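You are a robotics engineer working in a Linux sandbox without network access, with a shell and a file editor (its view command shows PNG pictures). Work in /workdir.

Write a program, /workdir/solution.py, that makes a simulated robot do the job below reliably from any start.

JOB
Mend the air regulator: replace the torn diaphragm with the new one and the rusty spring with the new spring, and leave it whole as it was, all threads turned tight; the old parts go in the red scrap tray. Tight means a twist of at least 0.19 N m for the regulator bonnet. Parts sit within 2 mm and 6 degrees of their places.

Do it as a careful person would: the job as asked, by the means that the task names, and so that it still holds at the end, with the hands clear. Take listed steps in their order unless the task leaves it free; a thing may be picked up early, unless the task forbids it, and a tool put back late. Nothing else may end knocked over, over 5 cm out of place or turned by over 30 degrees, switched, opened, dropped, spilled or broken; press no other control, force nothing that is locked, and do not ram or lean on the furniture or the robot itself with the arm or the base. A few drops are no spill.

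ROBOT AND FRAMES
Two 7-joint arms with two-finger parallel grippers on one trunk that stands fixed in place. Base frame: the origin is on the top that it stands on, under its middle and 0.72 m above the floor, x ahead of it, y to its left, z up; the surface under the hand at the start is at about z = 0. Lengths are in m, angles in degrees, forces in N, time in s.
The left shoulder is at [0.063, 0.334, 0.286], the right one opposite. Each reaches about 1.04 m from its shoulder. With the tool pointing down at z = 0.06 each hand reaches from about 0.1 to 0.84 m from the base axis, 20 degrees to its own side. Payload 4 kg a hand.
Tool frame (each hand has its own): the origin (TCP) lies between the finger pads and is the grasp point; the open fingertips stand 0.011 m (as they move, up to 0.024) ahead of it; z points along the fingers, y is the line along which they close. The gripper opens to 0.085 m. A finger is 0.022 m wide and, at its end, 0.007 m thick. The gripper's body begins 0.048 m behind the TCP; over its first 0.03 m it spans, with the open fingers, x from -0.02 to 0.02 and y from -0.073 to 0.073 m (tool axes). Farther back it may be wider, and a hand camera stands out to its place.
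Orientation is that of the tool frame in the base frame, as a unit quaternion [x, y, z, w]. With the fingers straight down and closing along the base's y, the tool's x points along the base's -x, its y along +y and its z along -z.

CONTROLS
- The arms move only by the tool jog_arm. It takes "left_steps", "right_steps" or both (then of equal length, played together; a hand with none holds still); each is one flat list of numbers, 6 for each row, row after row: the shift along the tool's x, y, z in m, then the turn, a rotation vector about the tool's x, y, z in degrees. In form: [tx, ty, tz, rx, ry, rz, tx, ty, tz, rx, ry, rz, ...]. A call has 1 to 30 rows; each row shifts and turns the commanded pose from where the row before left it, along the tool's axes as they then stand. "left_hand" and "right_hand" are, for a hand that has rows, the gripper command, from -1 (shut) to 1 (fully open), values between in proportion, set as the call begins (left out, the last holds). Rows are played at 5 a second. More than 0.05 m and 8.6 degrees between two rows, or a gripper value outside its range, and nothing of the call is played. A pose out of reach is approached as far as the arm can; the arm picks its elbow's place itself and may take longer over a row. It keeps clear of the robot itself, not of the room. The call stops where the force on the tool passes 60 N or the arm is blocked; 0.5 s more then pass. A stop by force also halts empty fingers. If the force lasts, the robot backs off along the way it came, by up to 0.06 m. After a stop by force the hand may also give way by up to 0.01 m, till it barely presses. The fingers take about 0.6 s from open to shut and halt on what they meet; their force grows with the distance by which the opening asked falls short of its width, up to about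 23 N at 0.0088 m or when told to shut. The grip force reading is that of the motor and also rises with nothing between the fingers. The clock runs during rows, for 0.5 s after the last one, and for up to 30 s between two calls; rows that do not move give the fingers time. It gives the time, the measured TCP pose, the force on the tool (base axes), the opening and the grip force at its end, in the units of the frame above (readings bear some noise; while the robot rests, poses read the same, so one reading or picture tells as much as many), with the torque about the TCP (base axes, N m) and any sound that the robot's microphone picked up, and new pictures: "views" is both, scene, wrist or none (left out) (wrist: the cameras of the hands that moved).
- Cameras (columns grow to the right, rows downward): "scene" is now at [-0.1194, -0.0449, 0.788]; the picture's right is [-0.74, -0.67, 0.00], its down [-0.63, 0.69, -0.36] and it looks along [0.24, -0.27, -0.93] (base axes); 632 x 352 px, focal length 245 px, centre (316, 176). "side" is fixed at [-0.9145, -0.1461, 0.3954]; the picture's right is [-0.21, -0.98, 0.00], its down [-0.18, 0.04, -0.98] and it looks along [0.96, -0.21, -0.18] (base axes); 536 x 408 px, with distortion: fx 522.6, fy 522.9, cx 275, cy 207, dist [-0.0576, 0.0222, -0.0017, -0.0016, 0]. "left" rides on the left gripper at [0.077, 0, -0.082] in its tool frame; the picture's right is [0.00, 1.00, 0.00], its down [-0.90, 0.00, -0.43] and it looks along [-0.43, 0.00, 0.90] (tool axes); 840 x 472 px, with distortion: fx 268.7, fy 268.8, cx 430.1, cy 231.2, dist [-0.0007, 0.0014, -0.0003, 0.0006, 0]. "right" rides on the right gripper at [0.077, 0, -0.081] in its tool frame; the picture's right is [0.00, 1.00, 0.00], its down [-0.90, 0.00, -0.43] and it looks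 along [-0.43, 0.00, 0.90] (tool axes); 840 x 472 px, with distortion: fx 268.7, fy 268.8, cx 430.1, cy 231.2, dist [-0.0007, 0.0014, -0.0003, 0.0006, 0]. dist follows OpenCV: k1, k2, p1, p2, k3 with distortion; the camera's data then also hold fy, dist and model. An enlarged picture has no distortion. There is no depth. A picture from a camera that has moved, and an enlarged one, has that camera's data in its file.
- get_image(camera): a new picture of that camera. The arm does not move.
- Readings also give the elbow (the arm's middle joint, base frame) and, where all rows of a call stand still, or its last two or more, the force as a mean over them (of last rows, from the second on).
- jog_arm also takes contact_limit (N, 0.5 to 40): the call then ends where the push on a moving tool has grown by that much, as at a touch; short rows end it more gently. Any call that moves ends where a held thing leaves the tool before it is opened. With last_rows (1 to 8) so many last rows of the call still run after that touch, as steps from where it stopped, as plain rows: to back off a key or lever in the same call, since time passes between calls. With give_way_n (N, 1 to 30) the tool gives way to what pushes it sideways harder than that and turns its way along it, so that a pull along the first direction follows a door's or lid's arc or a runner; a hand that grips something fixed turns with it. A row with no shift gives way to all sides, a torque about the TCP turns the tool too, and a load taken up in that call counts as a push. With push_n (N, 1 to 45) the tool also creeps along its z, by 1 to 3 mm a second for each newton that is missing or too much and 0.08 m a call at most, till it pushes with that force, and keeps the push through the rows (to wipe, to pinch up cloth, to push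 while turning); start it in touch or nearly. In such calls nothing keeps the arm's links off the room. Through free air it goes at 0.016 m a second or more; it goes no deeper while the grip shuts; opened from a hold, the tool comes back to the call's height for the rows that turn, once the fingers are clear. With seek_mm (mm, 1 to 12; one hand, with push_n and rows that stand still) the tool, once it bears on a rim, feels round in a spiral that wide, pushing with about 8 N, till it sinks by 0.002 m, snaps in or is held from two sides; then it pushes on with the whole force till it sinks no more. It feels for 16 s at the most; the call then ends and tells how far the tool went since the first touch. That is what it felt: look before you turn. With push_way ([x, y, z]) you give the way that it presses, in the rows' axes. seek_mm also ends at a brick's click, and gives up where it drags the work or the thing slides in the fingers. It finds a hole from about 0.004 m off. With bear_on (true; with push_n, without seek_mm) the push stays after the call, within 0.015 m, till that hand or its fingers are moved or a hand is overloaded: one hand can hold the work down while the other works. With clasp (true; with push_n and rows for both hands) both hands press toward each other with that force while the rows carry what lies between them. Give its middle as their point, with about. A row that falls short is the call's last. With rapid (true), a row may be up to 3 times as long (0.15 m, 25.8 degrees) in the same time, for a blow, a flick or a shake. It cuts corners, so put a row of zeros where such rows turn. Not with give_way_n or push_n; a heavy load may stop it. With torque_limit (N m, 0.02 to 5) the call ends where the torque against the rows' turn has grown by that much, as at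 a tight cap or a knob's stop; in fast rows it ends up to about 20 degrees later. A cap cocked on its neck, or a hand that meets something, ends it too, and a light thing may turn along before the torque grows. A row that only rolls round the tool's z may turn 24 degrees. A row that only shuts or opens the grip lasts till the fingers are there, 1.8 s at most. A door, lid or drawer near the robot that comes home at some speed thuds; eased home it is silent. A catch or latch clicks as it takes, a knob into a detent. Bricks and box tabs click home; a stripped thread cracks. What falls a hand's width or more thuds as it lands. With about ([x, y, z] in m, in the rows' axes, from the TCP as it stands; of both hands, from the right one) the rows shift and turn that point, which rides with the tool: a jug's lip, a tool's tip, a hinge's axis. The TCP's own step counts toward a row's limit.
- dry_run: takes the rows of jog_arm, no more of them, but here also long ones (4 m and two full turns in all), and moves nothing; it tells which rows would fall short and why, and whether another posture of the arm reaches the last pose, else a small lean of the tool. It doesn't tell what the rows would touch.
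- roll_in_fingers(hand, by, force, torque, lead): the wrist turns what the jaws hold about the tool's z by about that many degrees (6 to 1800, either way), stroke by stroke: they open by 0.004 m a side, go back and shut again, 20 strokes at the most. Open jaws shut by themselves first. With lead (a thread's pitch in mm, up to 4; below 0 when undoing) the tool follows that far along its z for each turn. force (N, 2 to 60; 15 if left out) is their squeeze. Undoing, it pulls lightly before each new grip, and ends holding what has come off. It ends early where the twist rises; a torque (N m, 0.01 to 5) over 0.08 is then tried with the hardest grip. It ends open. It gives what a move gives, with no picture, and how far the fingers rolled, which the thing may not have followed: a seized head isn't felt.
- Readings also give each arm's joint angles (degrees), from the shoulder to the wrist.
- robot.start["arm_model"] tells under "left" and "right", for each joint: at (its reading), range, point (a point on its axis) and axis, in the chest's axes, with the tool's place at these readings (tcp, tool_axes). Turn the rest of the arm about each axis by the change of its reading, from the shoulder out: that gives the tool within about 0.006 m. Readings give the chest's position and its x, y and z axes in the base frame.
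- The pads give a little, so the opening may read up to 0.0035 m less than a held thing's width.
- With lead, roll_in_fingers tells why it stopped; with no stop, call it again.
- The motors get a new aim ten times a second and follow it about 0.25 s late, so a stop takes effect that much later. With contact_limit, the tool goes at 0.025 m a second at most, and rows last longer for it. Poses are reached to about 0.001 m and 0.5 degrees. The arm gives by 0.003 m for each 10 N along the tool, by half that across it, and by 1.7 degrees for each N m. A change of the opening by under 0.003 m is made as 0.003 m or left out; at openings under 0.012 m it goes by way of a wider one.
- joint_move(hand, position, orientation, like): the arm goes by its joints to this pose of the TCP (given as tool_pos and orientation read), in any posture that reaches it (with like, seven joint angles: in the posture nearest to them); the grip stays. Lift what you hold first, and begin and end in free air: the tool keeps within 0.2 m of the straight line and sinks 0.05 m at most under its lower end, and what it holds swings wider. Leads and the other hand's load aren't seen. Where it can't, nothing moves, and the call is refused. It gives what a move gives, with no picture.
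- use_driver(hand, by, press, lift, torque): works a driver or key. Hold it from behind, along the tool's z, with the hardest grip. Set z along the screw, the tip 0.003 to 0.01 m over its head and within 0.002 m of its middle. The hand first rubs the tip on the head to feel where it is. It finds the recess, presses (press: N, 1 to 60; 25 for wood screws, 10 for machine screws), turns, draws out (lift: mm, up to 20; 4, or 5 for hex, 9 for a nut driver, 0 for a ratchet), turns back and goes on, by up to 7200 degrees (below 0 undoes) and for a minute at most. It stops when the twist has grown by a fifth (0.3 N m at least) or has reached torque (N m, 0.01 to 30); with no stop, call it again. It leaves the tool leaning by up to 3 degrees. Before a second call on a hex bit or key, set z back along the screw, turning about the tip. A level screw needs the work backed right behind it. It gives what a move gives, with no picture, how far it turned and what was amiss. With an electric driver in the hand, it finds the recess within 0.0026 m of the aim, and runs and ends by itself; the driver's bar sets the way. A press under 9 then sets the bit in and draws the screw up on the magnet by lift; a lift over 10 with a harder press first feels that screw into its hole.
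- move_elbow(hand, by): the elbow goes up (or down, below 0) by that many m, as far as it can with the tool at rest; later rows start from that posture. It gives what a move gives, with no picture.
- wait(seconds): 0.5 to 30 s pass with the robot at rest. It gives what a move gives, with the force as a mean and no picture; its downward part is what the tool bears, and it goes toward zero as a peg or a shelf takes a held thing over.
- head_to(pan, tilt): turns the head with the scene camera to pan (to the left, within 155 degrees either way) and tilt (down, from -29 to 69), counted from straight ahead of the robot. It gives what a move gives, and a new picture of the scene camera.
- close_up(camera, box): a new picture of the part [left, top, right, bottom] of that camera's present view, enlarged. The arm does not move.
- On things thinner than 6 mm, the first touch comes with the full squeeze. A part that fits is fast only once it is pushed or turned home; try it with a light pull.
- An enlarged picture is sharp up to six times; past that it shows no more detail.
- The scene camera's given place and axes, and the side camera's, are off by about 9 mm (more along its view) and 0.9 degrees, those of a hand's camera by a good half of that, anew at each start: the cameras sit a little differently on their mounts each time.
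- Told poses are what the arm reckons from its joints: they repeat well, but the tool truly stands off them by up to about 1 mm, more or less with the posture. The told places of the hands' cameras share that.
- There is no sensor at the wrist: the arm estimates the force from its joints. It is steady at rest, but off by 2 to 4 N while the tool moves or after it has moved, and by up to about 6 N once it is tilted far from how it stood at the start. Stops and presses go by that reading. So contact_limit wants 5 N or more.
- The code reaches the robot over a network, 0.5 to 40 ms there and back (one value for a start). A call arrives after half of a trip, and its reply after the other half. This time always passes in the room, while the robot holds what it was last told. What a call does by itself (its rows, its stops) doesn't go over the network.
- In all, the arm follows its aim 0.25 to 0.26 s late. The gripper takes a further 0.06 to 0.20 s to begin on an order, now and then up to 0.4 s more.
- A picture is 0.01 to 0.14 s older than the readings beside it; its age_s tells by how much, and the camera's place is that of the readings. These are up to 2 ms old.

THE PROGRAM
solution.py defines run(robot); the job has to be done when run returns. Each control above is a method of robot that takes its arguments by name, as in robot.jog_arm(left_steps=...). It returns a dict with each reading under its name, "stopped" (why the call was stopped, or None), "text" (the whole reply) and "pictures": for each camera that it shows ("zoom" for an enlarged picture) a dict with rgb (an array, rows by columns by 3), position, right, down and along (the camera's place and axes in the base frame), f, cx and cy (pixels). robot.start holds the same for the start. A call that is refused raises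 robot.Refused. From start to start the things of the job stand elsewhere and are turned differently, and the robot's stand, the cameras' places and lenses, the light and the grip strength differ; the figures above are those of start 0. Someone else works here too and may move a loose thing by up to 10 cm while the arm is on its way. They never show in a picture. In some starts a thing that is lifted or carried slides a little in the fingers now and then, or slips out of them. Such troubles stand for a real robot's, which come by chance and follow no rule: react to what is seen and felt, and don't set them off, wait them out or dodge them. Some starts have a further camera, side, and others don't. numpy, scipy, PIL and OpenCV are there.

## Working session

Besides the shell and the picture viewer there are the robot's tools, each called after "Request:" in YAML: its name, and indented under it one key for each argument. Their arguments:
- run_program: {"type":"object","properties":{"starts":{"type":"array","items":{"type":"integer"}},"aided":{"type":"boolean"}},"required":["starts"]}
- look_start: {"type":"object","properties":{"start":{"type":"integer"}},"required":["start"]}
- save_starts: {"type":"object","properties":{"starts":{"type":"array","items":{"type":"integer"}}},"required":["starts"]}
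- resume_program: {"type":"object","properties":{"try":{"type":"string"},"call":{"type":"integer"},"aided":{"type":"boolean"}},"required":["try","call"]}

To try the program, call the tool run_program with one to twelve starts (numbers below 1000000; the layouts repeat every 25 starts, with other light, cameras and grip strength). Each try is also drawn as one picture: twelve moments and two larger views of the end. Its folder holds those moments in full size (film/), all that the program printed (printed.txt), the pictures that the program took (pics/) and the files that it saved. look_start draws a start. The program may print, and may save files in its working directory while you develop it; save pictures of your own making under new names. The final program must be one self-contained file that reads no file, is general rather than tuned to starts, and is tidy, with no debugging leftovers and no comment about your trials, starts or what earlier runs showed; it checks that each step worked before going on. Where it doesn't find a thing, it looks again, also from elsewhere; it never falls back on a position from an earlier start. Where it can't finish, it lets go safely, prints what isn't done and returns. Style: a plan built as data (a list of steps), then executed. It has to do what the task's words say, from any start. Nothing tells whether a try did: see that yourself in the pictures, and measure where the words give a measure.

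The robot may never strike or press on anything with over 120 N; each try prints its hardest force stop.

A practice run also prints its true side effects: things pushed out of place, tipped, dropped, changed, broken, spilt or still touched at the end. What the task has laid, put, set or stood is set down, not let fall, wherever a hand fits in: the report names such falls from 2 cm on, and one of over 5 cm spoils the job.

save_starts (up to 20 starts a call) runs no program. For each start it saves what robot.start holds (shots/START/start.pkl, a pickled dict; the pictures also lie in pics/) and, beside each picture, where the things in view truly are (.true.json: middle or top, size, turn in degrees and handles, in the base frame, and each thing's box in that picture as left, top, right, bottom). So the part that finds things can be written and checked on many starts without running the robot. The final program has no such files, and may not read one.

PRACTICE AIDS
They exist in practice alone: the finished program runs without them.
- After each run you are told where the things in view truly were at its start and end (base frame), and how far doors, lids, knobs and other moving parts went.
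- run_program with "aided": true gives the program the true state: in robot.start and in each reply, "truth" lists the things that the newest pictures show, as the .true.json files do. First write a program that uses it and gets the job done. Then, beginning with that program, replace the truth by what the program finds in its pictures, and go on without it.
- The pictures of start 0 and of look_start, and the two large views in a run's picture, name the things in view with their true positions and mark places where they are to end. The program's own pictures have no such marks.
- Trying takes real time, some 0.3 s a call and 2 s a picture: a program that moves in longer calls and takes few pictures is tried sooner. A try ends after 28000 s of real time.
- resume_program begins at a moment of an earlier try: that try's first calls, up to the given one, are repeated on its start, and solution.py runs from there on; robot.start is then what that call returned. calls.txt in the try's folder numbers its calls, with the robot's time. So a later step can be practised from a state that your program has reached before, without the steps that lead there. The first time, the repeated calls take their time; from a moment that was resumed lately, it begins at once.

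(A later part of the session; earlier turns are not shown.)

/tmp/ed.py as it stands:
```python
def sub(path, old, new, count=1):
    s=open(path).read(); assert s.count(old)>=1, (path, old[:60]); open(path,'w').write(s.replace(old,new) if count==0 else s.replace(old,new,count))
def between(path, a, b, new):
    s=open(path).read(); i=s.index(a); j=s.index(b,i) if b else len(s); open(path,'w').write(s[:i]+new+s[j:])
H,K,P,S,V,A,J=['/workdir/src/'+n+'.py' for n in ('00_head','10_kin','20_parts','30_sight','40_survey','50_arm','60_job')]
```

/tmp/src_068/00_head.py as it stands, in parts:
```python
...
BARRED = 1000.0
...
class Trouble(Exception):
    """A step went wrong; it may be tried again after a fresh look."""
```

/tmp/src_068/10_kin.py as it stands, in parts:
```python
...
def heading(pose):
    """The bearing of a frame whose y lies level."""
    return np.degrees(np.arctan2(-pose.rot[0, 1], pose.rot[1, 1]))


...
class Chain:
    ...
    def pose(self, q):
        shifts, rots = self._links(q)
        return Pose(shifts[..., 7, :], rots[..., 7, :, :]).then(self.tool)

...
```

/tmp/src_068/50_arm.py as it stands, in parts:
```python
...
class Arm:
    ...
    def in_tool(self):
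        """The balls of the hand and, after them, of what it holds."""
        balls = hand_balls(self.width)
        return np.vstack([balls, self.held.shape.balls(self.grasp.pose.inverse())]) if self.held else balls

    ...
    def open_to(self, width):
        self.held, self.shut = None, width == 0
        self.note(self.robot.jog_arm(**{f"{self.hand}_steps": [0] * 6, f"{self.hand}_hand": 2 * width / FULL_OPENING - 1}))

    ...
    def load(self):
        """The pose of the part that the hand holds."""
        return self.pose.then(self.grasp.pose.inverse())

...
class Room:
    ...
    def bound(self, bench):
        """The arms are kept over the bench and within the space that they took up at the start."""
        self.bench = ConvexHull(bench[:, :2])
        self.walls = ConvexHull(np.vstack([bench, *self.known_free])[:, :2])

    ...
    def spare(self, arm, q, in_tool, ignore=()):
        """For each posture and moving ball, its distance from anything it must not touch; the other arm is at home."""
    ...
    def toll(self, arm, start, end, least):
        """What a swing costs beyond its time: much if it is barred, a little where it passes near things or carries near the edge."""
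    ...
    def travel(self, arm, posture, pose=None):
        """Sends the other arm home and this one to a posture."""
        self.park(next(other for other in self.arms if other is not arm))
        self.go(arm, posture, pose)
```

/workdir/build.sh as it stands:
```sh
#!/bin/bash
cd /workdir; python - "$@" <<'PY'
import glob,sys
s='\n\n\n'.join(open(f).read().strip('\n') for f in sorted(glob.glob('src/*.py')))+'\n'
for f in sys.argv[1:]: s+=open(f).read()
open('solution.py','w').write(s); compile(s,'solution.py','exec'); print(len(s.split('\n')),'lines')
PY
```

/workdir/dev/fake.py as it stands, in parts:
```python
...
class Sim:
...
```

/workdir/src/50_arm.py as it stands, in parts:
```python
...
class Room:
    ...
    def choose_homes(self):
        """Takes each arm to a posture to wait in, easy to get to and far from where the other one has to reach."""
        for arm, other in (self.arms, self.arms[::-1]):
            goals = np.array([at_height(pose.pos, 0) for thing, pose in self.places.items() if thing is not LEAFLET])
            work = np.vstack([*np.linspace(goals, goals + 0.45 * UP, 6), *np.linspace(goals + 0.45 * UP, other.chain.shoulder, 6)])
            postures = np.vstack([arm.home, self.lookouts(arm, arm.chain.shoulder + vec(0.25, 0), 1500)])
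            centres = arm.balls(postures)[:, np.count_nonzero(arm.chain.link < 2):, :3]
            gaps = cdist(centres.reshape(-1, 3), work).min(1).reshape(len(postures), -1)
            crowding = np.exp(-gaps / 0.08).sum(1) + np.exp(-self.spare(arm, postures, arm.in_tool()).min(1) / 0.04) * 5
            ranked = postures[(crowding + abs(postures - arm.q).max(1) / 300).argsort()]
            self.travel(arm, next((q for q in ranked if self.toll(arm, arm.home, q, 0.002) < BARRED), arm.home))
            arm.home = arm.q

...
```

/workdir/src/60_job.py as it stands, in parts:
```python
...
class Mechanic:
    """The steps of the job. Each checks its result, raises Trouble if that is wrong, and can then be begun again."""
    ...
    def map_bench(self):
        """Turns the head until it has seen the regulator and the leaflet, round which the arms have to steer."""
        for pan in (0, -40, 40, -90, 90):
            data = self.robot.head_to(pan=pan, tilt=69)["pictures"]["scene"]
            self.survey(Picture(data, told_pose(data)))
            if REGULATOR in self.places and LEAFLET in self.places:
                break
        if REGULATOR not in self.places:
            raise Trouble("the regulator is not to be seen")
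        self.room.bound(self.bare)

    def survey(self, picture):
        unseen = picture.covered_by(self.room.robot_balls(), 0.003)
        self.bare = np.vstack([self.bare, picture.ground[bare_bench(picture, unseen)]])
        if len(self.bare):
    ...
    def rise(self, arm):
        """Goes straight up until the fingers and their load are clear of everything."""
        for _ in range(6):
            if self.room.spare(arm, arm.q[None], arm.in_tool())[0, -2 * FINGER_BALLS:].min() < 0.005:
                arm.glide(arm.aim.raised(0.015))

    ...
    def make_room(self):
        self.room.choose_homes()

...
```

Request:
run_program:
  starts: [2064,2073,2074,2075,2076,2078,2080,2083,2087,2089,2092,2096]

```text
start 2064: the program ran to its end; ended at 722 s after 425 calls; force stops 0; side effects: none; picture: runs/068_start2064/film.png
truly, at the start (base frame, m): new diaphragm middle [0.167, -0.324, 0.009], turned 171.0 degrees; new spring middle [0.036, -0.113, 0.017], turned -140.0 degrees; regulator bonnet middle [0.095, -0.209, 0.094], turned -45.0 degrees; scrap top [0.294, -0.453, 0.004], turned -42.0 degrees; regulator leaflet middle [0.31, -0.023, 0.133], turned -50.0 degrees; red scrap tray middle [0.294, -0.453, 0.015], turned -42.0 degrees
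truly, at the end (base frame, m): new diaphragm middle [0.095, -0.208, 0.072], turned -138.0 degrees; new spring middle [0.095, -0.208, 0.084], turned 111.0 degrees; regulator bonnet middle [0.095, -0.209, 0.094], turned 145.0 degrees; torn diaphragm middle [0.281, -0.469, 0.013], turned -5.0 degrees; rusty spring middle [0.322, -0.425, 0.021], turned -15.0 degrees; scrap top [0.294, -0.453, 0.004], turned -42.0 degrees; regulator leaflet middle [0.31, -0.023, 0.133], turned -50.0 degrees
Done: calibrate the hand cameras.
Done: map the bench.
Done: locate the regulator.
Done: locate the scrap tray.
Done: locate the new diaphragm.
Done: locate the new spring.
Done: choose where the idle arm waits.
Done: unscrew the bonnet.
Done: lay the bonnet aside.
Done: lay the spring button aside.
Done: scrap the rusty spring.
Done: scrap the torn diaphragm.
Done: fit the new diaphragm.
Done: fit the new spring.
Done: put the spring button back.
Done: put the bonnet back.
The bonnet has twice taken a twist of 0.27 N m or more.
Done: screw the bonnet tight.
Done: take the hands away.

start 2073: the program ran to its end; ended at 621 s after 363 calls; force stops 0; side effects: none; picture: runs/068_start2073/film.png
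truly, at the start (base frame, m): new diaphragm middle [0.092, -0.102, 0.009], turned -155.0 degrees; new spring middle [0.234, -0.158, 0.017], turned 79.0 degrees; regulator bonnet middle [0.095, -0.209, 0.094], turned -45.0 degrees; scrap top [0.278, -0.474, 0.004], turned -48.0 degrees; regulator leaflet middle [0.36, -0.075, 0.133], turned -49.0 degrees; red scrap tray middle [0.278, -0.474, 0.015], turned -48.0 degrees
truly, at the end (base frame, m): new diaphragm middle [0.096, -0.209, 0.072], turned -36.0 degrees; new spring middle [0.096, -0.209, 0.084], turned 179.0 degrees; regulator bonnet middle [0.095, -0.209, 0.094], turned 137.0 degrees; torn diaphragm middle [0.25, -0.475, 0.013], turned -125.0 degrees; rusty spring middle [0.307, -0.475, 0.021], turned 4.0 degrees; scrap top [0.278, -0.474, 0.004], turned -48.0 degrees
Done: calibrate the hand cameras.
Done: map the bench.
Done: locate the regulator.
Done: locate the scrap tray.
Done: locate the new diaphragm.
Done: locate the new spring.
Done: choose where the idle arm waits.
Done: unscrew the bonnet.
Done: lay the bonnet aside.
Done: lay the spring button aside.
Done: scrap the rusty spring.
Done: scrap the torn diaphragm.
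Done: fit the new diaphragm.
Done: fit the new spring.
Done: put the spring button back.
Done: put the bonnet back.
The bonnet has twice taken a twist of 0.27 N m or more.
Done: screw the bonnet tight.
Done: take the hands away.

start 2074: the program ran to its end; ended at 616 s after 357 calls; force stops 0; side effects: rg leaflet is still touched; picture: runs/068_start2074/film.png
truly, at the start (base frame, m): new diaphragm middle [0.184, -0.47, 0.009], turned 129.0 degrees; new spring middle [0.192, -0.113, 0.017], turned 37.0 degrees; regulator bonnet middle [0.095, -0.209, 0.094], turned -45.0 degrees; scrap top [0.374, -0.401, 0.004], turned -58.0 degrees; regulator leaflet middle [0.419, -0.046, 0.133], turned -48.0 degrees; red scrap tray middle [0.374, -0.401, 0.015], turned -58.0 degrees
truly, at the end (base frame, m): new diaphragm middle [0.096, -0.209, 0.072], turned 99.0 degrees; new spring middle [0.095, -0.209, 0.084], turned 38.0 degrees; regulator bonnet middle [0.095, -0.209, 0.094], turned 90.0 degrees; torn diaphragm middle [0.351, -0.44, 0.013], turned -5.0 degrees; rusty spring middle [0.392, -0.391, 0.021], turned 24.0 degrees; scrap top [0.374, -0.401, 0.004], turned -58.0 degrees; regulator leaflet middle [0.419, -0.046, 0.133], turned -48.0 degrees
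Done: calibrate the hand cameras.
Done: map the bench.
Done: locate the regulator.
Done: locate the scrap tray.
Done: locate the new diaphragm.
Done: locate the new spring.
Done: choose where the idle arm waits.
Done: unscrew the bonnet.
Done: lay the bonnet aside.
Done: lay the spring button aside.
Done: scrap the rusty spring.
Done: scrap the torn diaphragm.
Done: fit the new diaphragm.
Done: fit the new spring.
Done: put the spring button back.
Done: put the bonnet back.
The bonnet has twice taken a twist of 0.37 N m or more.
Done: screw the bonnet tight.
Done: take the hands away.

start 2075: the program ran to its end; ended at 652 s after 366 calls; force stops 0; side effects: none; picture: runs/068_start2075/film.png
truly, at the start (base frame, m): new diaphragm middle [0.167, -0.399, 0.009], turned -72.0 degrees; new spring middle [0.194, -0.158, 0.017], turned 166.0 degrees; regulator bonnet middle [0.095, -0.209, 0.094], turned -45.0 degrees; scrap top [0.287, -0.499, 0.004], turned -28.0 degrees; regulator leaflet middle [0.347, -0.06, 0.133], turned -30.0 degrees; red scrap tray middle [0.287, -0.499, 0.015], turned -28.0 degrees
truly, at the end (base frame, m): new diaphragm middle [0.095, -0.208, 0.072], turned -90.0 degrees; new spring middle [0.095, -0.209, 0.084], turned 155.0 degrees; regulator bonnet middle [0.095, -0.209, 0.094], turned 162.0 degrees; torn diaphragm middle [0.28, -0.516, 0.013], turned -65.0 degrees; rusty spring middle [0.308, -0.462, 0.021], turned 15.0 degrees; scrap top [0.287, -0.499, 0.004], turned -28.0 degrees; regulator leaflet middle [0.347, -0.06, 0.133], turned -30.0 degrees
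Done: calibrate the hand cameras.
Done: map the bench.
Done: locate the regulator.
Done: locate the scrap tray.
Done: locate the new diaphragm.
Done: locate the new spring.
Done: choose where the idle arm waits.
Done: unscrew the bonnet.
Done: lay the bonnet aside.
Done: lay the spring button aside.
Done: scrap the rusty spring.
Done: scrap the torn diaphragm.
Done: fit the new diaphragm.
Done: fit the new spring.
Done: put the spring button back.
Done: put the bonnet back.
The bonnet has twice taken a twist of 0.60 N m or more.
Done: screw the bonnet tight.
Done: take the hands away.

start 2076: the program ran to its end; ended at 620 s after 353 calls; force stops 0; side effects: none; picture: runs/068_start2076/film.png
truly, at the start (base frame, m): new diaphragm middle [0.172, 0.01, 0.009], turned 39.0 degrees; new spring middle [0.239, -0.121, 0.017], turned 103.0 degrees; regulator bonnet middle [0.08, -0.085, 0.094], turned 90.0 degrees; scrap top [0.08, 0.174, 0.004], turned 116.0 degrees
truly, at the end (base frame, m): new diaphragm middle [0.08, -0.085, 0.072], turned 60.0 degrees; new spring middle [0.081, -0.085, 0.084], turned 102.0 degrees; regulator bonnet middle [0.08, -0.085, 0.094], turned -2.0 degrees; torn diaphragm middle [0.115, 0.188, 0.013], turned -120.0 degrees; rusty spring middle [0.07, 0.143, 0.021], turned 151.0 degrees; scrap top [0.08, 0.174, 0.004], turned 116.0 degrees
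Done: calibrate the hand cameras.
Done: map the bench.
Done: locate the regulator.
Done: locate the scrap tray.
Done: locate the new diaphragm.
Done: locate the new spring.
Done: choose where the idle arm waits.
Done: unscrew the bonnet.
Done: lay the bonnet aside.
Done: lay the spring button aside.
Done: scrap the rusty spring.
Done: scrap the torn diaphragm.
Done: fit the new diaphragm.
Done: fit the new spring.
Done: put the spring button back.
Done: put the bonnet back.
The bonnet has twice taken a twist of 0.24 N m or more.
Done: screw the bonnet tight.
Done: take the hands away.

start 2078: the program ran to its end; ended at 598 s after 352 calls; force stops 0; side effects: none; picture: runs/068_start2078/film.png
truly, at the start (base frame, m): new diaphragm middle [0.094, 0.07, 0.009], turned 48.0 degrees; new spring middle [0.207, 0.083, 0.017], turned -87.0 degrees; regulator bonnet middle [0.12, 0.185, 0.094], turned -90.0 degrees; scrap top [0.177, -0.088, 0.004], turned -93.0 degrees; regulator leaflet middle [0.482, 0.164, 0.133], turned -85.0 degrees
truly, at the end (base frame, m): new spring middle [0.12, 0.184, 0.084], turned -79.0 degrees; regulator bonnet middle [0.12, 0.185, 0.094], turned 86.0 degrees; torn diaphragm middle [0.156, -0.087, 0.013], turned -60.0 degrees; rusty spring middle [0.218, -0.07, 0.021], turned -82.0 degrees; scrap top [0.177, -0.088, 0.004], turned -93.0 degrees
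Done: calibrate the hand cameras.
Done: map the bench.
Done: locate the regulator.
Done: locate the scrap tray.
Done: locate the new diaphragm.
Done: locate the new spring.
Done: choose where the idle arm waits.
Done: unscrew the bonnet.
Done: lay the bonnet aside.
Done: lay the spring button aside.
Done: scrap the rusty spring.
Done: scrap the torn diaphragm.
Done: fit the new diaphragm.
Done: fit the new spring.
Done: put the spring button back.
Done: put the bonnet back.
The bonnet has twice taken a twist of 0.48 N m or more.
Done: screw the bonnet tight.
Done: take the hands away.

start 2080: the program ran to its end; ended at 618 s after 362 calls; force stops 0; side effects: none; picture: runs/068_start2080/film.png
truly, at the start (base frame, m): new diaphragm middle [0.162, -0.384, 0.009], turned 127.0 degrees; new spring middle [0.203, -0.304, 0.017], turned 139.0 degrees; regulator bonnet middle [0.095, -0.209, 0.094], turned -45.0 degrees; scrap top [0.333, -0.42, 0.004], turned -50.0 degrees; regulator leaflet middle [0.381, -0.103, 0.133], turned -53.0 degrees; red scrap tray middle [0.333, -0.42, 0.015], turned -50.0 degrees
truly, at the end (base frame, m): new diaphragm middle [0.096, -0.209, 0.072], turned 107.0 degrees; new spring middle [0.096, -0.209, 0.084], turned 132.0 degrees; regulator bonnet middle [0.095, -0.209, 0.094], turned 12.0 degrees; torn diaphragm middle [0.317, -0.461, 0.013], turned -4.0 degrees; rusty spring middle [0.35, -0.408, 0.021], turned 12.0 degrees; scrap top [0.333, -0.42, 0.004], turned -50.0 degrees; regulator leaflet middle [0.381, -0.103, 0.133], turned -53.0 degrees
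Done: calibrate the hand cameras.
Done: map the bench.
Done: locate the regulator.
Done: locate the scrap tray.
Done: locate the new diaphragm.
Done: locate the new spring.
Done: choose where the idle arm waits.
Done: unscrew the bonnet.
Done: lay the bonnet aside.
Done: lay the spring button aside.
Done: scrap the rusty spring.
Done: scrap the torn diaphragm.
Done: fit the new diaphragm.
Done: fit the new spring.
Done: put the spring button back.
Done: put the bonnet back.
The bonnet has twice taken a twist of 0.39 N m or more.
Done: screw the bonnet tight.
Done: take the hands away.

start 2083: the program ran to its end; ended at 605 s after 362 calls; force stops 0; side effects: none; picture: runs/068_start2083/film.png
truly, at the start (base frame, m): new diaphragm middle [0.209, -0.089, 0.009], turned -56.0 degrees; new spring middle [0.166, 0.041, 0.017], turned -59.0 degrees; regulator bonnet middle [0.08, -0.085, 0.094], turned 90.0 degrees; scrap top [0.123, 0.174, 0.004], turned 83.0 degrees
truly, at the end (base frame, m): new diaphragm middle [0.08, -0.085, 0.072], turned 44.0 degrees; new spring middle [0.08, -0.085, 0.084], turned -49.0 degrees; regulator bonnet middle [0.08, -0.085, 0.094], turned -21.0 degrees; torn diaphragm middle [0.163, 0.167, 0.013], turned 146.0 degrees; rusty spring middle [0.103, 0.155, 0.021], turned 40.0 degrees; scrap top [0.123, 0.174, 0.004], turned 83.0 degrees; red scrap tray middle [0.123, 0.174, 0.015], turned 83.0 degrees
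Done: calibrate the hand cameras.
Done: map the bench.
Done: locate the regulator.
Done: locate the scrap tray.
Done: locate the new diaphragm.
Done: locate the new spring.
Done: choose where the idle arm waits.
Done: unscrew the bonnet.
Done: lay the bonnet aside.
Done: lay the spring button aside.
Done: scrap the rusty spring.
Done: scrap the torn diaphragm.
Done: fit the new diaphragm.
Done: fit the new spring.
Done: put the spring button back.
Done: put the bonnet back.
The bonnet has twice taken a twist of 0.35 N m or more.
Done: screw the bonnet tight.
Done: take the hands away.

start 2087: the program ran to its end; ended at 807 s after 431 calls; force stops 0; side effects: none; picture: runs/068_start2087/film.png
truly, at the start (base frame, m): new diaphragm middle [0.097, 0.08, 0.009], turned -110.0 degrees; new spring middle [0.188, -0.056, 0.017], turned 113.0 degrees; regulator bonnet middle [0.03, -0.135, 0.094], turned 90.0 degrees; scrap top [0.062, 0.202, 0.004], turned 91.0 degrees
truly, at the end (base frame, m): new diaphragm middle [0.03, -0.135, 0.072], turned -151.0 degrees; new spring middle [0.03, -0.136, 0.084], turned 113.0 degrees; regulator bonnet middle [0.03, -0.135, 0.094], turned -122.0 degrees; torn diaphragm middle [0.022, 0.218, 0.013], turned -20.0 degrees; rusty spring middle [0.062, 0.199, 0.021], turned -10.0 degrees; scrap top [0.062, 0.202, 0.004], turned 91.0 degrees
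Done: calibrate the hand cameras.
Done: map the bench.
Done: locate the regulator.
Done: locate the scrap tray.
Done: locate the new diaphragm.
Trouble while trying to locate the new spring: the new spring is not to be seen.
Done: locate the new spring.
Done: choose where the idle arm waits.
Done: unscrew the bonnet.
Done: lay the bonnet aside.
Done: lay the spring button aside.
Done: scrap the rusty spring.
Done: scrap the torn diaphragm.
Trouble while trying to fit the new diaphragm: the new diaphragm sits askew.
Done: fit the new diaphragm.
Done: fit the new spring.
Done: put the spring button back.
Done: put the bonnet back.
The bonnet has twice taken a twist of 0.26 N m or more.
Done: screw the bonnet tight.
Done: take the hands away.

start 2089: the program ran to its end; ended at 599 s after 364 calls; force stops 0; side effects: none; picture: runs/068_start2089/film.png
truly, at the start (base frame, m): new diaphragm middle [0.167, -0.324, 0.009], turned 171.0 degrees; new spring middle [0.036, -0.113, 0.017], turned -140.0 degrees; regulator bonnet middle [0.095, -0.209, 0.094], turned -45.0 degrees; scrap top [0.294, -0.453, 0.004], turned -42.0 degrees; regulator leaflet middle [0.31, -0.023, 0.133], turned -50.0 degrees; red scrap tray middle [0.294, -0.453, 0.015], turned -42.0 degrees
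truly, at the end (base frame, m): new diaphragm middle [0.096, -0.208, 0.072], turned 170.0 degrees; new spring middle [0.096, -0.208, 0.084], turned -49.0 degrees; regulator bonnet middle [0.095, -0.209, 0.094], turned 165.0 degrees; torn diaphragm middle [0.281, -0.469, 0.013], turned -5.0 degrees; rusty spring middle [0.322, -0.425, 0.021], turned 25.0 degrees; scrap top [0.294, -0.453, 0.004], turned -42.0 degrees; regulator leaflet middle [0.31, -0.023, 0.133], turned -50.0 degrees
Done: calibrate the hand cameras.
Done: map the bench.
Done: locate the regulator.
Done: locate the scrap tray.
Done: locate the new diaphragm.
Done: locate the new spring.
Done: choose where the idle arm waits.
Done: unscrew the bonnet.
Done: lay the bonnet aside.
Done: lay the spring button aside.
Done: scrap the rusty spring.
Done: scrap the torn diaphragm.
Done: fit the new diaphragm.
Done: fit the new spring.
Done: put the spring button back.
Done: put the bonnet back.
The bonnet has twice taken a twist of 0.48 N m or more.
Done: screw the bonnet tight.
Done: take the hands away.

start 2092: the program ran to its end; ended at 659 s after 367 calls; force stops 0; side effects: none; picture: runs/068_start2092/film.png
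truly, at the start (base frame, m): new diaphragm middle [0.163, -0.209, 0.009], turned -40.0 degrees; new spring middle [0.003, -0.259, 0.017], turned 97.0 degrees; regulator bonnet middle [0.025, -0.138, 0.094], turned -45.0 degrees; scrap top [0.225, -0.369, 0.004], turned -60.0 degrees; red scrap tray middle [0.225, -0.369, 0.015], turned -60.0 degrees; regulator leaflet middle [0.221, 0.061, 0.133], turned -33.0 degrees
truly, at the end (base frame, m): new diaphragm middle [0.025, -0.138, 0.072], turned -45.0 degrees; new spring middle [0.025, -0.137, 0.084], turned 40.0 degrees; regulator bonnet middle [0.025, -0.138, 0.094], turned 108.0 degrees; torn diaphragm middle [0.211, -0.379, 0.013], turned -74.0 degrees; rusty spring middle [0.264, -0.349, 0.021], turned -67.0 degrees; scrap top [0.225, -0.369, 0.004], turned -60.0 degrees; regulator leaflet middle [0.221, 0.061, 0.133], turned -33.0 degrees
Done: calibrate the hand cameras.
Done: map the bench.
Done: locate the regulator.
Done: locate the scrap tray.
Done: locate the new diaphragm.
Done: locate the new spring.
Done: choose where the idle arm waits.
Done: unscrew the bonnet.
Done: lay the bonnet aside.
Done: lay the spring button aside.
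Done: scrap the rusty spring.
Done: scrap the torn diaphragm.
Done: fit the new diaphragm.
Done: fit the new spring.
Done: put the spring button back.
Done: put the bonnet back.
The bonnet has twice taken a twist of 0.39 N m or more.
Done: screw the bonnet tight.
Done: take the hands away.

start 2096: the program ran to its end; ended at 644 s after 369 calls; force stops 0; side effects: none; picture: runs/068_start2096/film.png
truly, at the start (base frame, m): new diaphragm middle [0.13, -0.066, 0.009], turned -165.0 degrees; new spring middle [0.161, -0.144, 0.017], turned -166.0 degrees; regulator bonnet middle [0.03, -0.135, 0.094], turned 90.0 degrees; scrap top [0.09, 0.174, 0.004], turned 112.0 degrees
truly, at the end (base frame, m): new diaphragm middle [0.03, -0.135, 0.072], turned 170.0 degrees; new spring middle [0.029, -0.134, 0.084], turned -162.0 degrees; regulator bonnet middle [0.03, -0.135, 0.094], turned -31.0 degrees; torn diaphragm middle [0.107, 0.184, 0.013], turned 0.0 degrees; rusty spring middle [0.044, 0.179, 0.021], turned 20.0 degrees; scrap top [0.09, 0.174, 0.004], turned 112.0 degrees
Done: calibrate the hand cameras.
Done: map the bench.
Done: locate the regulator.
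Done: locate the scrap tray.
Done: locate the new diaphragm.
Done: locate the new spring.
Done: choose where the idle arm waits.
Done: unscrew the bonnet.
Done: lay the bonnet aside.
Done: lay the spring button aside.
Done: scrap the rusty spring.
Done: scrap the torn diaphragm.
Done: fit the new diaphragm.
Done: fit the new spring.
Done: put the spring button back.
Done: put the bonnet back.
The bonnet has twice taken a twist of 0.34 N m or more.
Done: screw the bonnet tight.
Done: take the hands away.
```

View /workdir/runs/068_start2074/film.png

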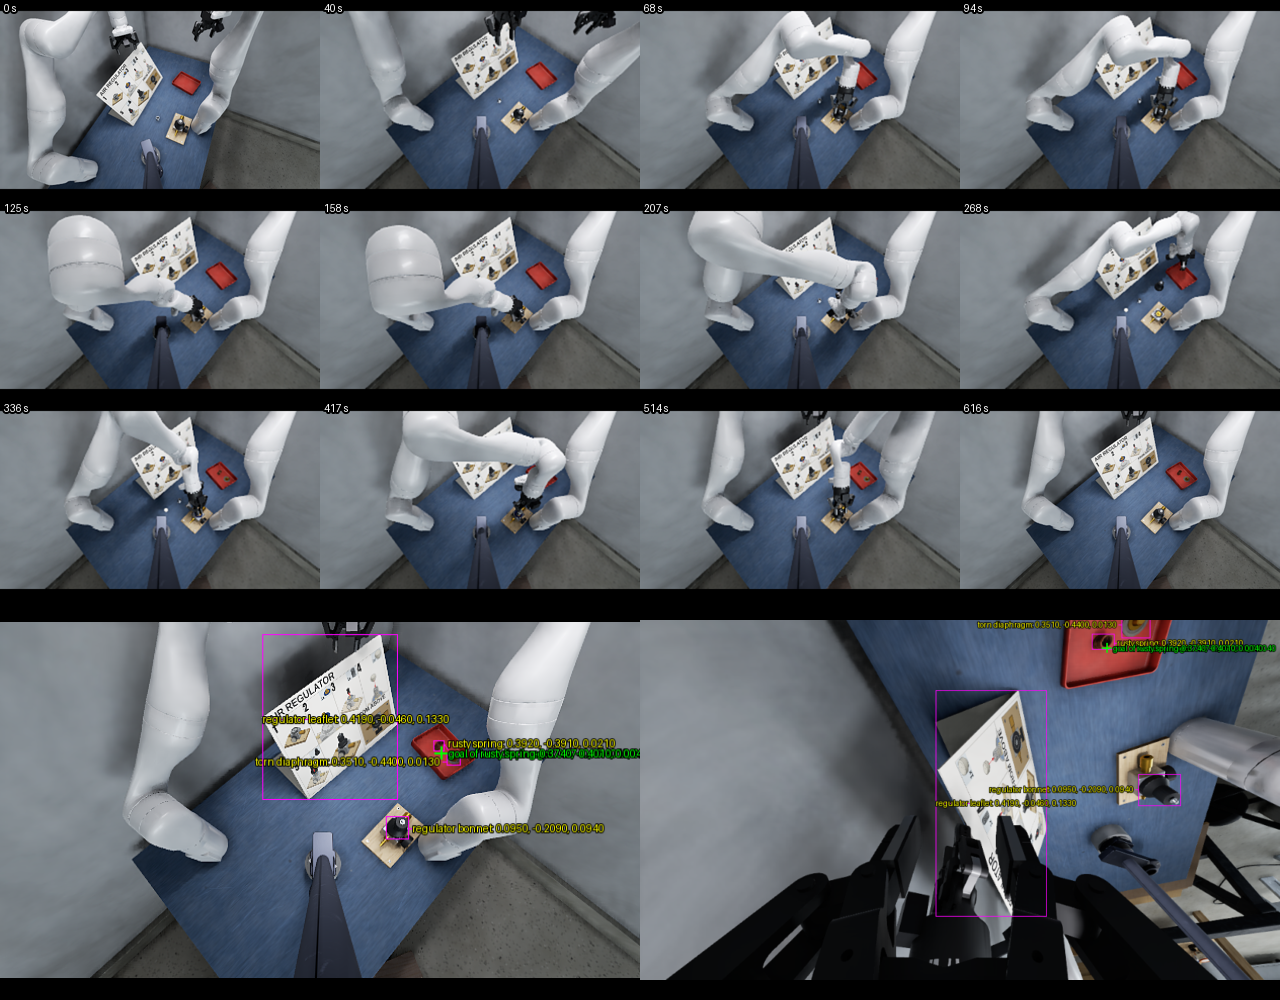

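```bash
cd /workdir; ls runs/068_start2074/film runs/068_start2074/pics | head -60; tail -8 runs/068_start2074/calls.txt; sed -n '/^def hand_balls/,/^class /p' src/10_kin.py; grep -n "LEAFLET" src/*.py; cat src/40_survey.py
```

```text
runs/068_start2074/film:
00_0s.png
01_40s.png
02_68s.png
03_94s.png
04_125s.png
05_158s.png
06_207s.png
07_268s.png
08_336s.png
09_417s.png
10_514s.png
11_616s.png

runs/068_start2074/pics:
000_left.json
000_left.png
000_right.json
000_right.png
000_scene.json
000_scene.png
000_side.json
000_side.png
003_zoom.json
003_zoom.png
006_zoom.json
006_zoom.png
007_scene.json
007_scene.png
011_left.json
011_left.png
012_zoom.json
012_zoom.png
014_left.json
014_left.png
017_left.json
017_left.png
018_zoom.json
018_zoom.png
019_zoom.json
019_zoom.png
020_left.json
020_left.png
021_zoom.json
021_zoom.png
032_zoom.json
032_zoom.png
109_zoom.json
109_zoom.png
114_zoom.json
114_zoom.png
123_zoom.json
123_zoom.png
128_zoom.json
128_zoom.png
135_zoom.json
135_zoom.png
139_zoom.json
139_zoom.png
147_zoom.json
350 603.1 s jog_arm
351 603.9 s jog_arm
352 606.2 s jog_arm
353 608.3 s jog_arm
354 609.3 s wait
355 609.3 s close_up
356 612.4 s joint_move
357 615.8 s joint_move
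def hand_balls(opening):
    """Balls [x, y, z, radius] in the tool frame that cover the hand; the fingers come last."""
    y, tip = opening / 2, tip_reach(opening)
    body = [(0, -0.022, -0.07, 0.026), (0, 0.022, -0.07, 0.026), (0, 0, -0.12, 0.042),
            (0.085, 0, -0.098, 0.022), (0.056, 0, -0.116, 0.012), (-0.042, 0, -0.097, 0.021),
            (-0.042, 0, -0.115, 0.021)] + [(0.056, side, -0.148, 0.023) for side in (-0.03, 0, 0.03)]
    links = [balls_along(vec(0, s * (y + 0.024), tip - 0.044), vec(0, s * 0.056, -0.073), 4, 0.016) for s in (-1, 1)]
    fingers = grid((-0.005, 0.005), (-y - 0.006, y + 0.006), tip - np.array([0.006, 0.018, 0.03]), [0.0075])
    return np.vstack([body, *links, fingers])


class Chain:
src/00_head.py:21:LEAFLET_SIZE = (0.42, 0.153, 0.263)
src/20_parts.py:171:    length, depth, height = LEAFLET_SIZE
src/20_parts.py:177:    length, depth, height = LEAFLET_SIZE
src/20_parts.py:183:LEAFLET = Fixture("leaflet", leaflet_distance, 0.008, leaflet_outline)
src/40_survey.py:58:    return fit_outline(picture, (2 * picture.foreign - 1) * ~unseen, LEAFLET.outline, (0.01, 0.025, 0.06, 0.11), 0.1)
src/50_arm.py:250:            goals = np.array([at_height(pose.pos, 0) for thing, pose in self.places.items() if thing is not LEAFLET])
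src/60_job.py:35:            if REGULATOR in self.places and LEAFLET in self.places:
src/60_job.py:46:            for fixture, find in ((TRAY, find_tray), (REGULATOR, find_board), (LEAFLET, find_leaflet)):
# --------------------------------------------------------------------------- finding things on the bench

def bare_bench(picture, unseen):
    """The pixels that surely show the bench's top; a patch that is only faintly blue may be something on the floor."""
    smooth = cv2.morphologyEx(picture.levels[..., 0], cv2.MORPH_GRADIENT, np.ones((3, 3), np.uint8)) < 0.2
    mask = (picture.foreign < 0.2) & smooth & ~unseen & (norm(picture.ground) < 1.0)
    mask = cv2.morphologyEx(mask.astype(np.uint8), cv2.MORPH_OPEN, np.ones((5, 5), np.uint8))
    count, labels = cv2.connectedComponents(mask)
    near = np.bincount(labels[(picture.foreign == 0) & (norm(picture.ground) < 0.65)], minlength=count) > 200
    blue = np.bincount(labels.ravel(), picture.blueness.ravel() + 0.09) > 0
    return (near & blue)[labels] & (mask > 0)


def fit_outline(picture, likeness, outline, bands, least):
    """The pose on the bench at which an outline encloses what is like the thing (1) and not what is unlike it (-1).

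    None unless the inner bands, taken together, are at least that much like it.
    """
    pixels = np.argwhere(likeness > 0.9)[:, ::-1]
    if len(pixels) < 100:
        return None
    likeness = likeness.astype(np.float32)
    inner = np.vstack([outline(-band) for band in bands])
    outer = np.vstack([outline(band) for band in bands[:2]])
    rim = outline(0)
    tangents = unit(np.roll(rim, -4, 0) - rim)

    def marks(guesses, thinning):
        pos, rot = at_height(guesses, 0)[:, None], about_z(guesses[:, 2]).swapaxes(1, 2)
        within, around = (sample(likeness, picture.project(pos + p[::thinning] @ rot)) for p in (inner, outer))
        edge = picture.contrast(*picture.across(pos + rim[::thinning] @ rot, tangents[::thinning] @ rot), 2.0)
        return (within + 2 * np.minimum(within, 0)).mean(1), np.maximum(-around, -0.3).mean(1), edge.mean(1)

    def score(guesses, thinning):
        return np.array([1, 1, 3]) @ marks(guesses, thinning)

    random = np.random.default_rng(0)
    spots = picture.lift(random.choice(pixels, 12000), random.choice(rim[:, 2:], 12000))
    guesses = np.column_stack([spots[:, :2], random.uniform(-180, 180, 12000)])
    jitter = random.normal(size=(300, 3)) * [0.015, 0.015, 12]
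    ranked = guesses[np.argsort(-score(guesses, 5))[:400]]
    alike = cdist(ranked * [1, 1, 0.001], ranked * [1, 1, 0.001]) < 0.03
    fits = [evolve(score, guess + jitter, [1] * 10, 15, 120) for guess in ranked[~np.tril(alike, -1).any(1)][:10]]
    best, _ = max(fits, key=lambda fit: fit[1])
    within, around, edge = marks(best[None], 1)
    return Pose(at_height(best, 0), about_z(best[2])) if within > least and around > 0.1 else None


def find_tray(picture, unseen):
    return fit_outline(picture, np.clip((picture.redness - 0.6) / 0.3, -1, 1) * ~unseen, TRAY.outline, (0.004, 0.014, 0.035), 0.15)


def find_board(picture, unseen):
    return fit_outline(picture, (2 * picture.foreign - 1) * ~unseen, REGULATOR.outline, (0.004, 0.012, 0.025), 0.3)


def find_leaflet(picture, unseen):
    return fit_outline(picture, (2 * picture.foreign - 1) * ~unseen, LEAFLET.outline, (0.01, 0.025, 0.06, 0.11), 0.1)


def blobs(picture, mask):
    """The middles of the patches of a mask that have about the size of a part."""
    mask = cv2.morphologyEx(mask.astype(np.uint8), cv2.MORPH_OPEN, np.ones((3, 3), np.uint8))
    _, _, stats, middles = cv2.connectedComponentsWithStats(mask)
    scale = picture.scale(picture.lift(middles))
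    return middles[(stats[:, cv2.CC_STAT_AREA] > (0.011 * scale) ** 2) & (stats[:, 2:4].max(1) < 0.13 * scale)]
```

```bash
cd /workdir; sed -n 165,190p src/20_parts.py; cat dev/t_plan.py | head -30; cat runs/068_start2074/pics/007_scene.json; echo; for f in 000_left 000_right 011_left 014_left 017_left 020_left; do python -c "
import json;d=json.load(open('runs/068_start2074/pics/$f.json'));print('$f',d['position'],d['along'])"; done; sed -n 1,34p runs/068_start2074/calls.txt | tr '\n' ';'; grep -n joint runs/068_start2074/calls.txt | tail -12 | tr '\n' ';'
```

```text
def regulator_distance(p):
    return np.min([box_distance(p - vec(0, y), *size) for y, size in ((0, BOARD_SIZE), *REGULATOR_BOXES)], axis=0)


def leaflet_distance(p):
    """It leans back on a prop. Its place is known only roughly, so it is taken as somewhat larger."""
    length, depth, height = LEAFLET_SIZE
    face = (p[..., 2] * (depth - 0.02) - (p[..., 1] + depth / 2) * height) / np.hypot(depth - 0.02, height)
    return outside(abs(p[..., 0]) - length / 2 - 0.01, np.maximum(face, outside(p[..., 1] - depth / 2 - 0.052, p[..., 2] - height - 0.004)))


def leaflet_outline(grow):
    length, depth, height = LEAFLET_SIZE
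    return apply(turn(vec(np.arctan2(height, depth), 0)), rectangle(length, np.hypot(depth, height), 0, grow)) + UP * height / 2


TRAY = Fixture("red scrap tray", tray_distance, 0.002, lambda grow: rectangle(*TRAY_SIZE, grow))
REGULATOR = Fixture("regulator", regulator_distance, 0.002, lambda grow: rectangle(*BOARD_SIZE, grow))
LEAFLET = Fixture("leaflet", leaflet_distance, 0.008, leaflet_outline)
FLOORS = {REGULATOR: BOARD_SIZE, TRAY: (*TRAY_SIZE[:2], TRAY_FLOOR)}


def millimetres(*corners):
    return tuple((radius / 1000, height / 1000) for radius, height in corners)


exec(open('/workdir/dev/common.py').read())
class Fake:
    def __init__(s,n): s.start=pickle.load(open(f'shots/{n}/start.pkl','rb'))
def room_of(s):
    d=survey_data(s); T=truth_of(s); r=Fake(s); arms=[Arm(r,h) for h in ('left','right')]; room=Room(arms)
    pic=Picture(d['head'],told_pose(d['head'])); robot=pic.covered_by(room.robot_balls(),0.003); bare=bare_bench(pic,robot)
    room.bound(pic.ground[bare]); P=lambda n:Pose(T[n][0],about_z(T[n][1]))
    room.places={TRAY:P('scrap'),REGULATOR:P('regulator bonnet'),NEW_DIAPHRAGM:P('new diaphragm'),NEW_SPRING:P('new spring')}
    unseen=robot|~pic.area_of(pic.ground[bare])|pic.area_of(P('scrap').outer(TRAY.outline(.02)))|pic.area_of(P('regulator bonnet').outer(np.vstack([REGULATOR.outline(.02),UP*.13])))
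    room.axis=Pose(room.places[REGULATOR].pos)
    room.places[REGULATOR]=room.places[REGULATOR].spun(180).then(Pose(vec(0,0.006)))
    room.pic=pic
    room.places[LEAFLET]=find_leaflet(pic,unseen)
    return room
if __name__=='__main__':
  TILTS=(-30,-15,0,15,30,40)
  for s in map(int,sys.argv[1:]) if len(sys.argv)>1 else range(25):
    t0=time.time(); room=room_of(s); R=room.axis; out=[]
    for arm in room.arms:
        arm.width=0.05
        out.append(f"{arm.hand[0]}: screw "+' '.join(f"{max(room.station(arm,BONNET.shape,[R.raised(.057)],BONNET.shape.grasp(t),sweep=STROKE).mark,0):.2f}" for t in (-30,-20,-10,0,10,20,30)))
    print(s,*out)
    for name,shape,a,b,ign in (('tornD',DIAPHRAGM,[R.raised(.063)],[Pose(room.places[TRAY].outer(vec(0,y,.004))) for y in (-.03,.03)],()),('newD',DIAPHRAGM,[R.raised(.063)],[room.places[NEW_DIAPHRAGM]],(NEW_DIAPHRAGM,)),('newS',SPRING,[R.raised(.067)],[room.places[NEW_SPRING]],(NEW_SPRING,))):
        o=sorted(((min(room.station(arm,shape,x,shape.grasp(t),ign).mark for x in (a,b))*np.exp(-abs(t)/60),arm.hand[0],t) for arm in room.arms for t in TILTS),reverse=True)
        print('     ',name,*(f"{h}{t}:{m:.2f}" for m,h,t in o[:3]),end='')
    print('      t',round(time.time()-t0,1))
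{"position": [-0.0995, 0.0001, 0.788], "right": [0.0004, -1.0, 0.0], "down": [-0.9324, -0.0004, -0.3614], "along": [0.3614, 0.0002, -0.9324], "f": 266.3, "cx": 316.0, "cy": 176.0, "age_s": 0.019}
000_left [0.4628, -0.0662, 0.3676] [0.4303, -0.0007, -0.9027]
000_right [0.3348, -0.4675, 0.423] [0.4303, -0.0013, -0.9027]
011_left [0.1701, -0.2712, 0.2789] [0.1021, 0.1934, -0.9758]
014_left [0.4546, -0.2786, 0.3526] [0.008, -0.0163, -0.9998]
017_left [0.1255, -0.1548, 0.3765] [-0.0226, 0.0065, -0.9997]
020_left [0.1255, -0.1549, 0.3763] [-0.0227, 0.0071, -0.9997]
1 1.1 s jog_arm;2 2.1 s wait;3 2.2 s close_up;4 3.7 s jog_arm;5 4.7 s wait;6 4.7 s close_up;7 6.4 s head_to;8 9.0 s joint_move;9 14.1 s joint_move;10 14.1 s get_image;11 14.3 s close_up;12 17.0 s joint_move;13 17.1 s get_image;14 24.4 s joint_move;15 24.4 s get_image;16 24.5 s close_up;17 24.9 s close_up;18 25.6 s get_image;19 25.8 s close_up;20 40.2 s joint_move;21 42.9 s joint_move;22 47.3 s joint_move;23 48.8 s jog_arm;24 51.1 s joint_move;25 57.1 s joint_move;26 58.1 s wait;27 58.1 s close_up;28 59.3 s jog_arm;29 62.2 s jog_arm;30 63.6 s jog_arm;31 64.7 s jog_arm;32 68.0 s jog_arm;33 69.1 s jog_arm;34 72.3 s jog_arm;226:226 386.6 s joint_move;236:236 401.8 s joint_move;251:251 419.0 s joint_move;252:252 420.8 s joint_move;262:262 435.6 s joint_move;263:263 437.4 s joint_move;276:276 463.5 s joint_move;277:277 467.0 s joint_move;278:278 469.3 s joint_move;279:279 472.9 s joint_move;356:356 612.4 s joint_move;357:357 615.8 s joint_move;
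```

Request:
save_starts:
  starts: [2074]

```text
shots/2074: start.pkl, pics/000_scene.true.json, pics/000_right.true.json, pics/000_left.true.json, pics/000_side.true.json
```

View /workdir/runs/068_start2074/pics/007_scene.png

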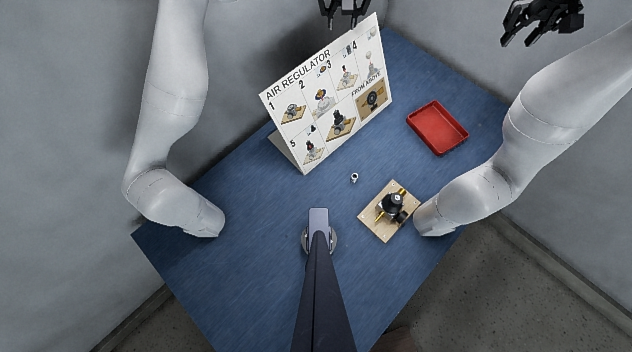

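```bash
cd /workdir; cat dev/common.py | head -20; cat > /tmp/t_home.py <<'EOF'
exec(open('/workdir/dev/fake.py').read().split("def play")[0])
import json
from PIL import Image
def head(run):
    import glob
    f=sorted(glob.glob(run+'/pics/00[1-9]_scene.json'))[0]; d=json.load(open(f)); d['rgb']=np.array(Image.open(f[:-4]+'png').convert('RGB')); return d
n=int(sys.argv[1]); sim=Sim(n); m=sim.m=Mechanic(sim); d=head(sys.argv[2])
sim.head_to=lambda **k: dict(pictures=dict(scene=d))
for a in m.arms: a.open_to(0.05)
m.map_bench()
print({k.name:(v.pos.round(3),round(heading(v))) for k,v in m.places.items()})
sp=lambda a,q: round(float(m.room.spare(a,q[None],a.in_tool()).min()),4)
for a in m.arms: print(a.hand,'after map',a.pose.pos.round(3),'spare',sp(a,a.q),'home',sp(a,a.home))
m.make_room()
for a in m.arms: print(a.hand,'home',a.pose.pos.round(3),'spare',sp(a,a.home))
EOF
python /tmp/t_home.py 2074 runs/068_start2074
```

```text
import re,glob,json,sys,pickle,time,os
os.chdir('/workdir')
for f in sorted(glob.glob('src/*.py')): exec(compile(open(f).read(),f,'exec'))
sys.path.insert(0,'dev'); from grid import load; from truth import truth_of
np.set_printoptions(precision=4, suppress=True, linewidth=200)
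NOMOUNT=Pose(np.zeros(3))
def survey_data(s): return pickle.load(open(f'data/survey{s}.pkl','rb'))
def view(pic,g=0.8): return (255*(pic.rgb/255)**g).astype(np.uint8)
def draw(pic,pts,col=(0,255,0),im=None,r=1):
    im=view(pic) if im is None else im
    for u,v in np.clip(pic.project(np.reshape(pts,(-1,3))),-1e4,1e4): cv2.circle(im,(int(u*16),int(v*16)),int(r*16),col,-1,cv2.LINE_AA,4)
    return im
def label(im,t,at=(4,16)):
    cv2.putText(im,str(t),at,0,0.55,(0,0,0),3,cv2.LINE_AA); cv2.putText(im,str(t),at,0,0.55,(255,255,0),1,cv2.LINE_AA); return im
def show(ims,cols=3,s=0.75,out='/tmp/m.png'):
    ims=[cv2.resize(i,None,fx=s,fy=s,interpolation=cv2.INTER_AREA if s<=1 else cv2.INTER_CUBIC) for i in ims]
    h=max(i.shape[0] for i in ims); w=max(i.shape[1] for i in ims)
    W=np.zeros((h*((len(ims)+cols-1)//cols),w*cols,3),np.uint8)
    for k,i in enumerate(ims): W[k//cols*h:k//cols*h+i.shape[0],k%cols*w:k%cols*w+i.shape[1]]=i
    cv2.imwrite(out,W[:,:,::-1])
{'red scrap tray': (array([ 0.373, -0.4  ,  0.   ]), 123), 'regulator': (array([ 0.098, -0.218,  0.   ]), -44), 'leaflet': (array([ 0.403, -0.064,  0.   ]), -48)}
left after map [ 0.54  -0.066  0.286] spare -0.0109 home -0.0113
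right after map [ 0.413 -0.467  0.343] spare 0.0545 home 0.0544
left home [ 0.54  -0.066  0.286] spare -0.0109
right home [ 0.591 -0.254  0.399] spare 0.0523
```

```bash
cd /workdir; python - <<'EOF'
exec(open('/tmp/ed.py').read())
sub(A,'''            crowding = np.exp(-gaps / 0.08).sum(1) + np.exp(-self.spare(arm, postures, arm.in_tool()).min(1) / 0.04) * 5
            ranked = postures[(crowding + abs(postures - arm.q).max(1) / 300).argsort()]
            self.travel(arm, next((q for q in ranked if self.toll(arm, arm.home, q, 0.002) < BARRED), arm.home))
''','''            spare = self.spare(arm, postures, arm.in_tool()).min(1)
            crowding = np.exp(-gaps / 0.08).sum(1) + np.exp(-spare / 0.04) * 5 + BARRED * (spare < 0.015)
            ranked, least = postures[(crowding + abs(postures - arm.q).max(1) / 300).argsort()], min(spare[0] - 0.001, 0.002)
            self.travel(arm, next((q for q in ranked if self.toll(arm, arm.home, q, least) < BARRED), arm.home))
''')
sub(J,'''            raise Trouble("the regulator is not to be seen")
        self.room.bound(self.bare)
''','''            raise Trouble("the regulator is not to be seen")
        self.room.bound(self.bare)
        for arm in self.arms:
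            self.rise(arm)
            arm.home = arm.q
''')
EOF
./build.sh; python /tmp/t_home.py 2074 runs/068_start2074; nproc; for s in 0 14 16 17 24 3 12 21; do python dev/fake.py $s 2>&1 | tail -1 | cut -c1-160 & done; wait
```

```text
1771 lines
{'red scrap tray': (array([ 0.373, -0.4  ,  0.   ]), 123), 'regulator': (array([ 0.098, -0.218,  0.   ]), -44), 'leaflet': (array([ 0.403, -0.064,  0.   ]), -48)}
left after map [ 0.54  -0.066  0.316] spare 0.0191 home 0.0191
right after map [ 0.413 -0.467  0.343] spare 0.0545 home 0.0545
left home [0.432 0.033 0.374] spare 0.0585
right home [ 0.59  -0.091  0.409] spare 0.0466
2
0 l40:0.62 l20:0.95 l30:0.97 r30:0.48 l-30:0.92 l10:0.96 l20:0.84 l20:0.98 r40:0.44 noroute 0 sim 488s swings 38 cpu 39
3 r-0:0.84 r-0:0.98 r10:0.98 r20:0.95 r20:0.87 r-0:0.97 r-0:0.97 r-0:0.98 r-0:0.98 noroute 0 sim 418s swings 29 cpu 40
24 l40:0.62 l10:0.93 l20:0.95 l30:0.94 l30:0.99 l10:0.98 l10:0.90 l10:0.98 l30:0.40 noroute 0 sim 469s swings 32 cpu 40
14 l20:0.54 l10:0.97 l20:0.98 l30:0.92 l20:0.93 l10:0.94 l10:0.97 l20:0.97 l20:0.54 noroute 0 sim 464s swings 32 cpu 43
16 r-0:0.95 r-0:0.96 r20:0.98 l30:0.86 r-0:0.92 r-0:0.94 r-0:0.99 r10:0.97 r-0:0.99 noroute 0 sim 457s swings 39 cpu 42
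21 l-0:0.94 r30:0.87 r30:0.98 r20:0.66 l10:0.92 l-0:0.85 l20:0.92 l-0:0.98 l-0:1.00 noroute 0 sim 453s swings 38 cpu 46
12 l-0:0.95 l20:0.93 r30:0.91 r20:0.66 r20:0.75 l-0:0.94 l20:0.72 l-0:0.97 l-0:1.00 noroute 0 sim 467s swings 36 cpu 47
17 l-0:0.26 r20:0.76 r30:0.94 r30:0.76 r30:0.76 r40:0.42 r20:0.96 l-0:0.21 l-0:0.29 noroute 0 sim 474s swings 34 cpu 54
```

Request:
save_starts:
  starts: [2064,2073,2075,2078,2080,2087,2089,2092,2049,2050,2052,2055,2056,2060,2063,2065]

```text
shots/2064: start.pkl, pics/000_scene.true.json, pics/000_right.true.json, pics/000_left.true.json, pics/000_side.true.json
shots/2073: start.pkl, pics/000_scene.true.json, pics/000_right.true.json, pics/000_left.true.json, pics/000_side.true.json
shots/2075: start.pkl, pics/000_scene.true.json, pics/000_right.true.json, pics/000_left.true.json, pics/000_side.true.json
shots/2078: start.pkl, pics/000_scene.true.json, pics/000_right.true.json, pics/000_left.true.json, pics/000_side.true.json
shots/2080: start.pkl, pics/000_scene.true.json, pics/000_right.true.json, pics/000_left.true.json, pics/000_side.true.json
shots/2087: start.pkl, pics/000_scene.true.json, pics/000_right.true.json, pics/000_left.true.json, pics/000_side.true.json
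shots/2089: start.pkl, pics/000_scene.true.json, pics/000_right.true.json, pics/000_left.true.json, pics/000_side.true.json
shots/2092: start.pkl, pics/000_scene.true.json, pics/000_right.true.json, pics/000_left.true.json, pics/000_side.true.json
shots/2049: start.pkl, pics/000_scene.true.json, pics/000_right.true.json, pics/000_left.true.json, pics/000_side.true.json
shots/2050: start.pkl, pics/000_scene.true.json, pics/000_right.true.json, pics/000_left.true.json, pics/000_side.true.json
shots/2052: start.pkl, pics/000_scene.true.json, pics/000_right.true.json, pics/000_left.true.json, pics/000_side.true.json
shots/2055: start.pkl, pics/000_scene.true.json, pics/000_right.true.json, pics/000_left.true.json, pics/000_side.true.json
shots/2056: start.pkl, pics/000_scene.true.json, pics/000_right.true.json, pics/000_left.true.json, pics/000_side.true.json
shots/2060: start.pkl, pics/000_scene.true.json, pics/000_right.true.json, pics/000_left.true.json, pics/000_side.true.json
shots/2063: start.pkl, pics/000_scene.true.json, pics/000_right.true.json, pics/000_left.true.json, pics/000_side.true.json
shots/2065: start.pkl, pics/000_scene.true.json, pics/000_right.true.json, pics/000_left.true.json, pics/000_side.true.json
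```

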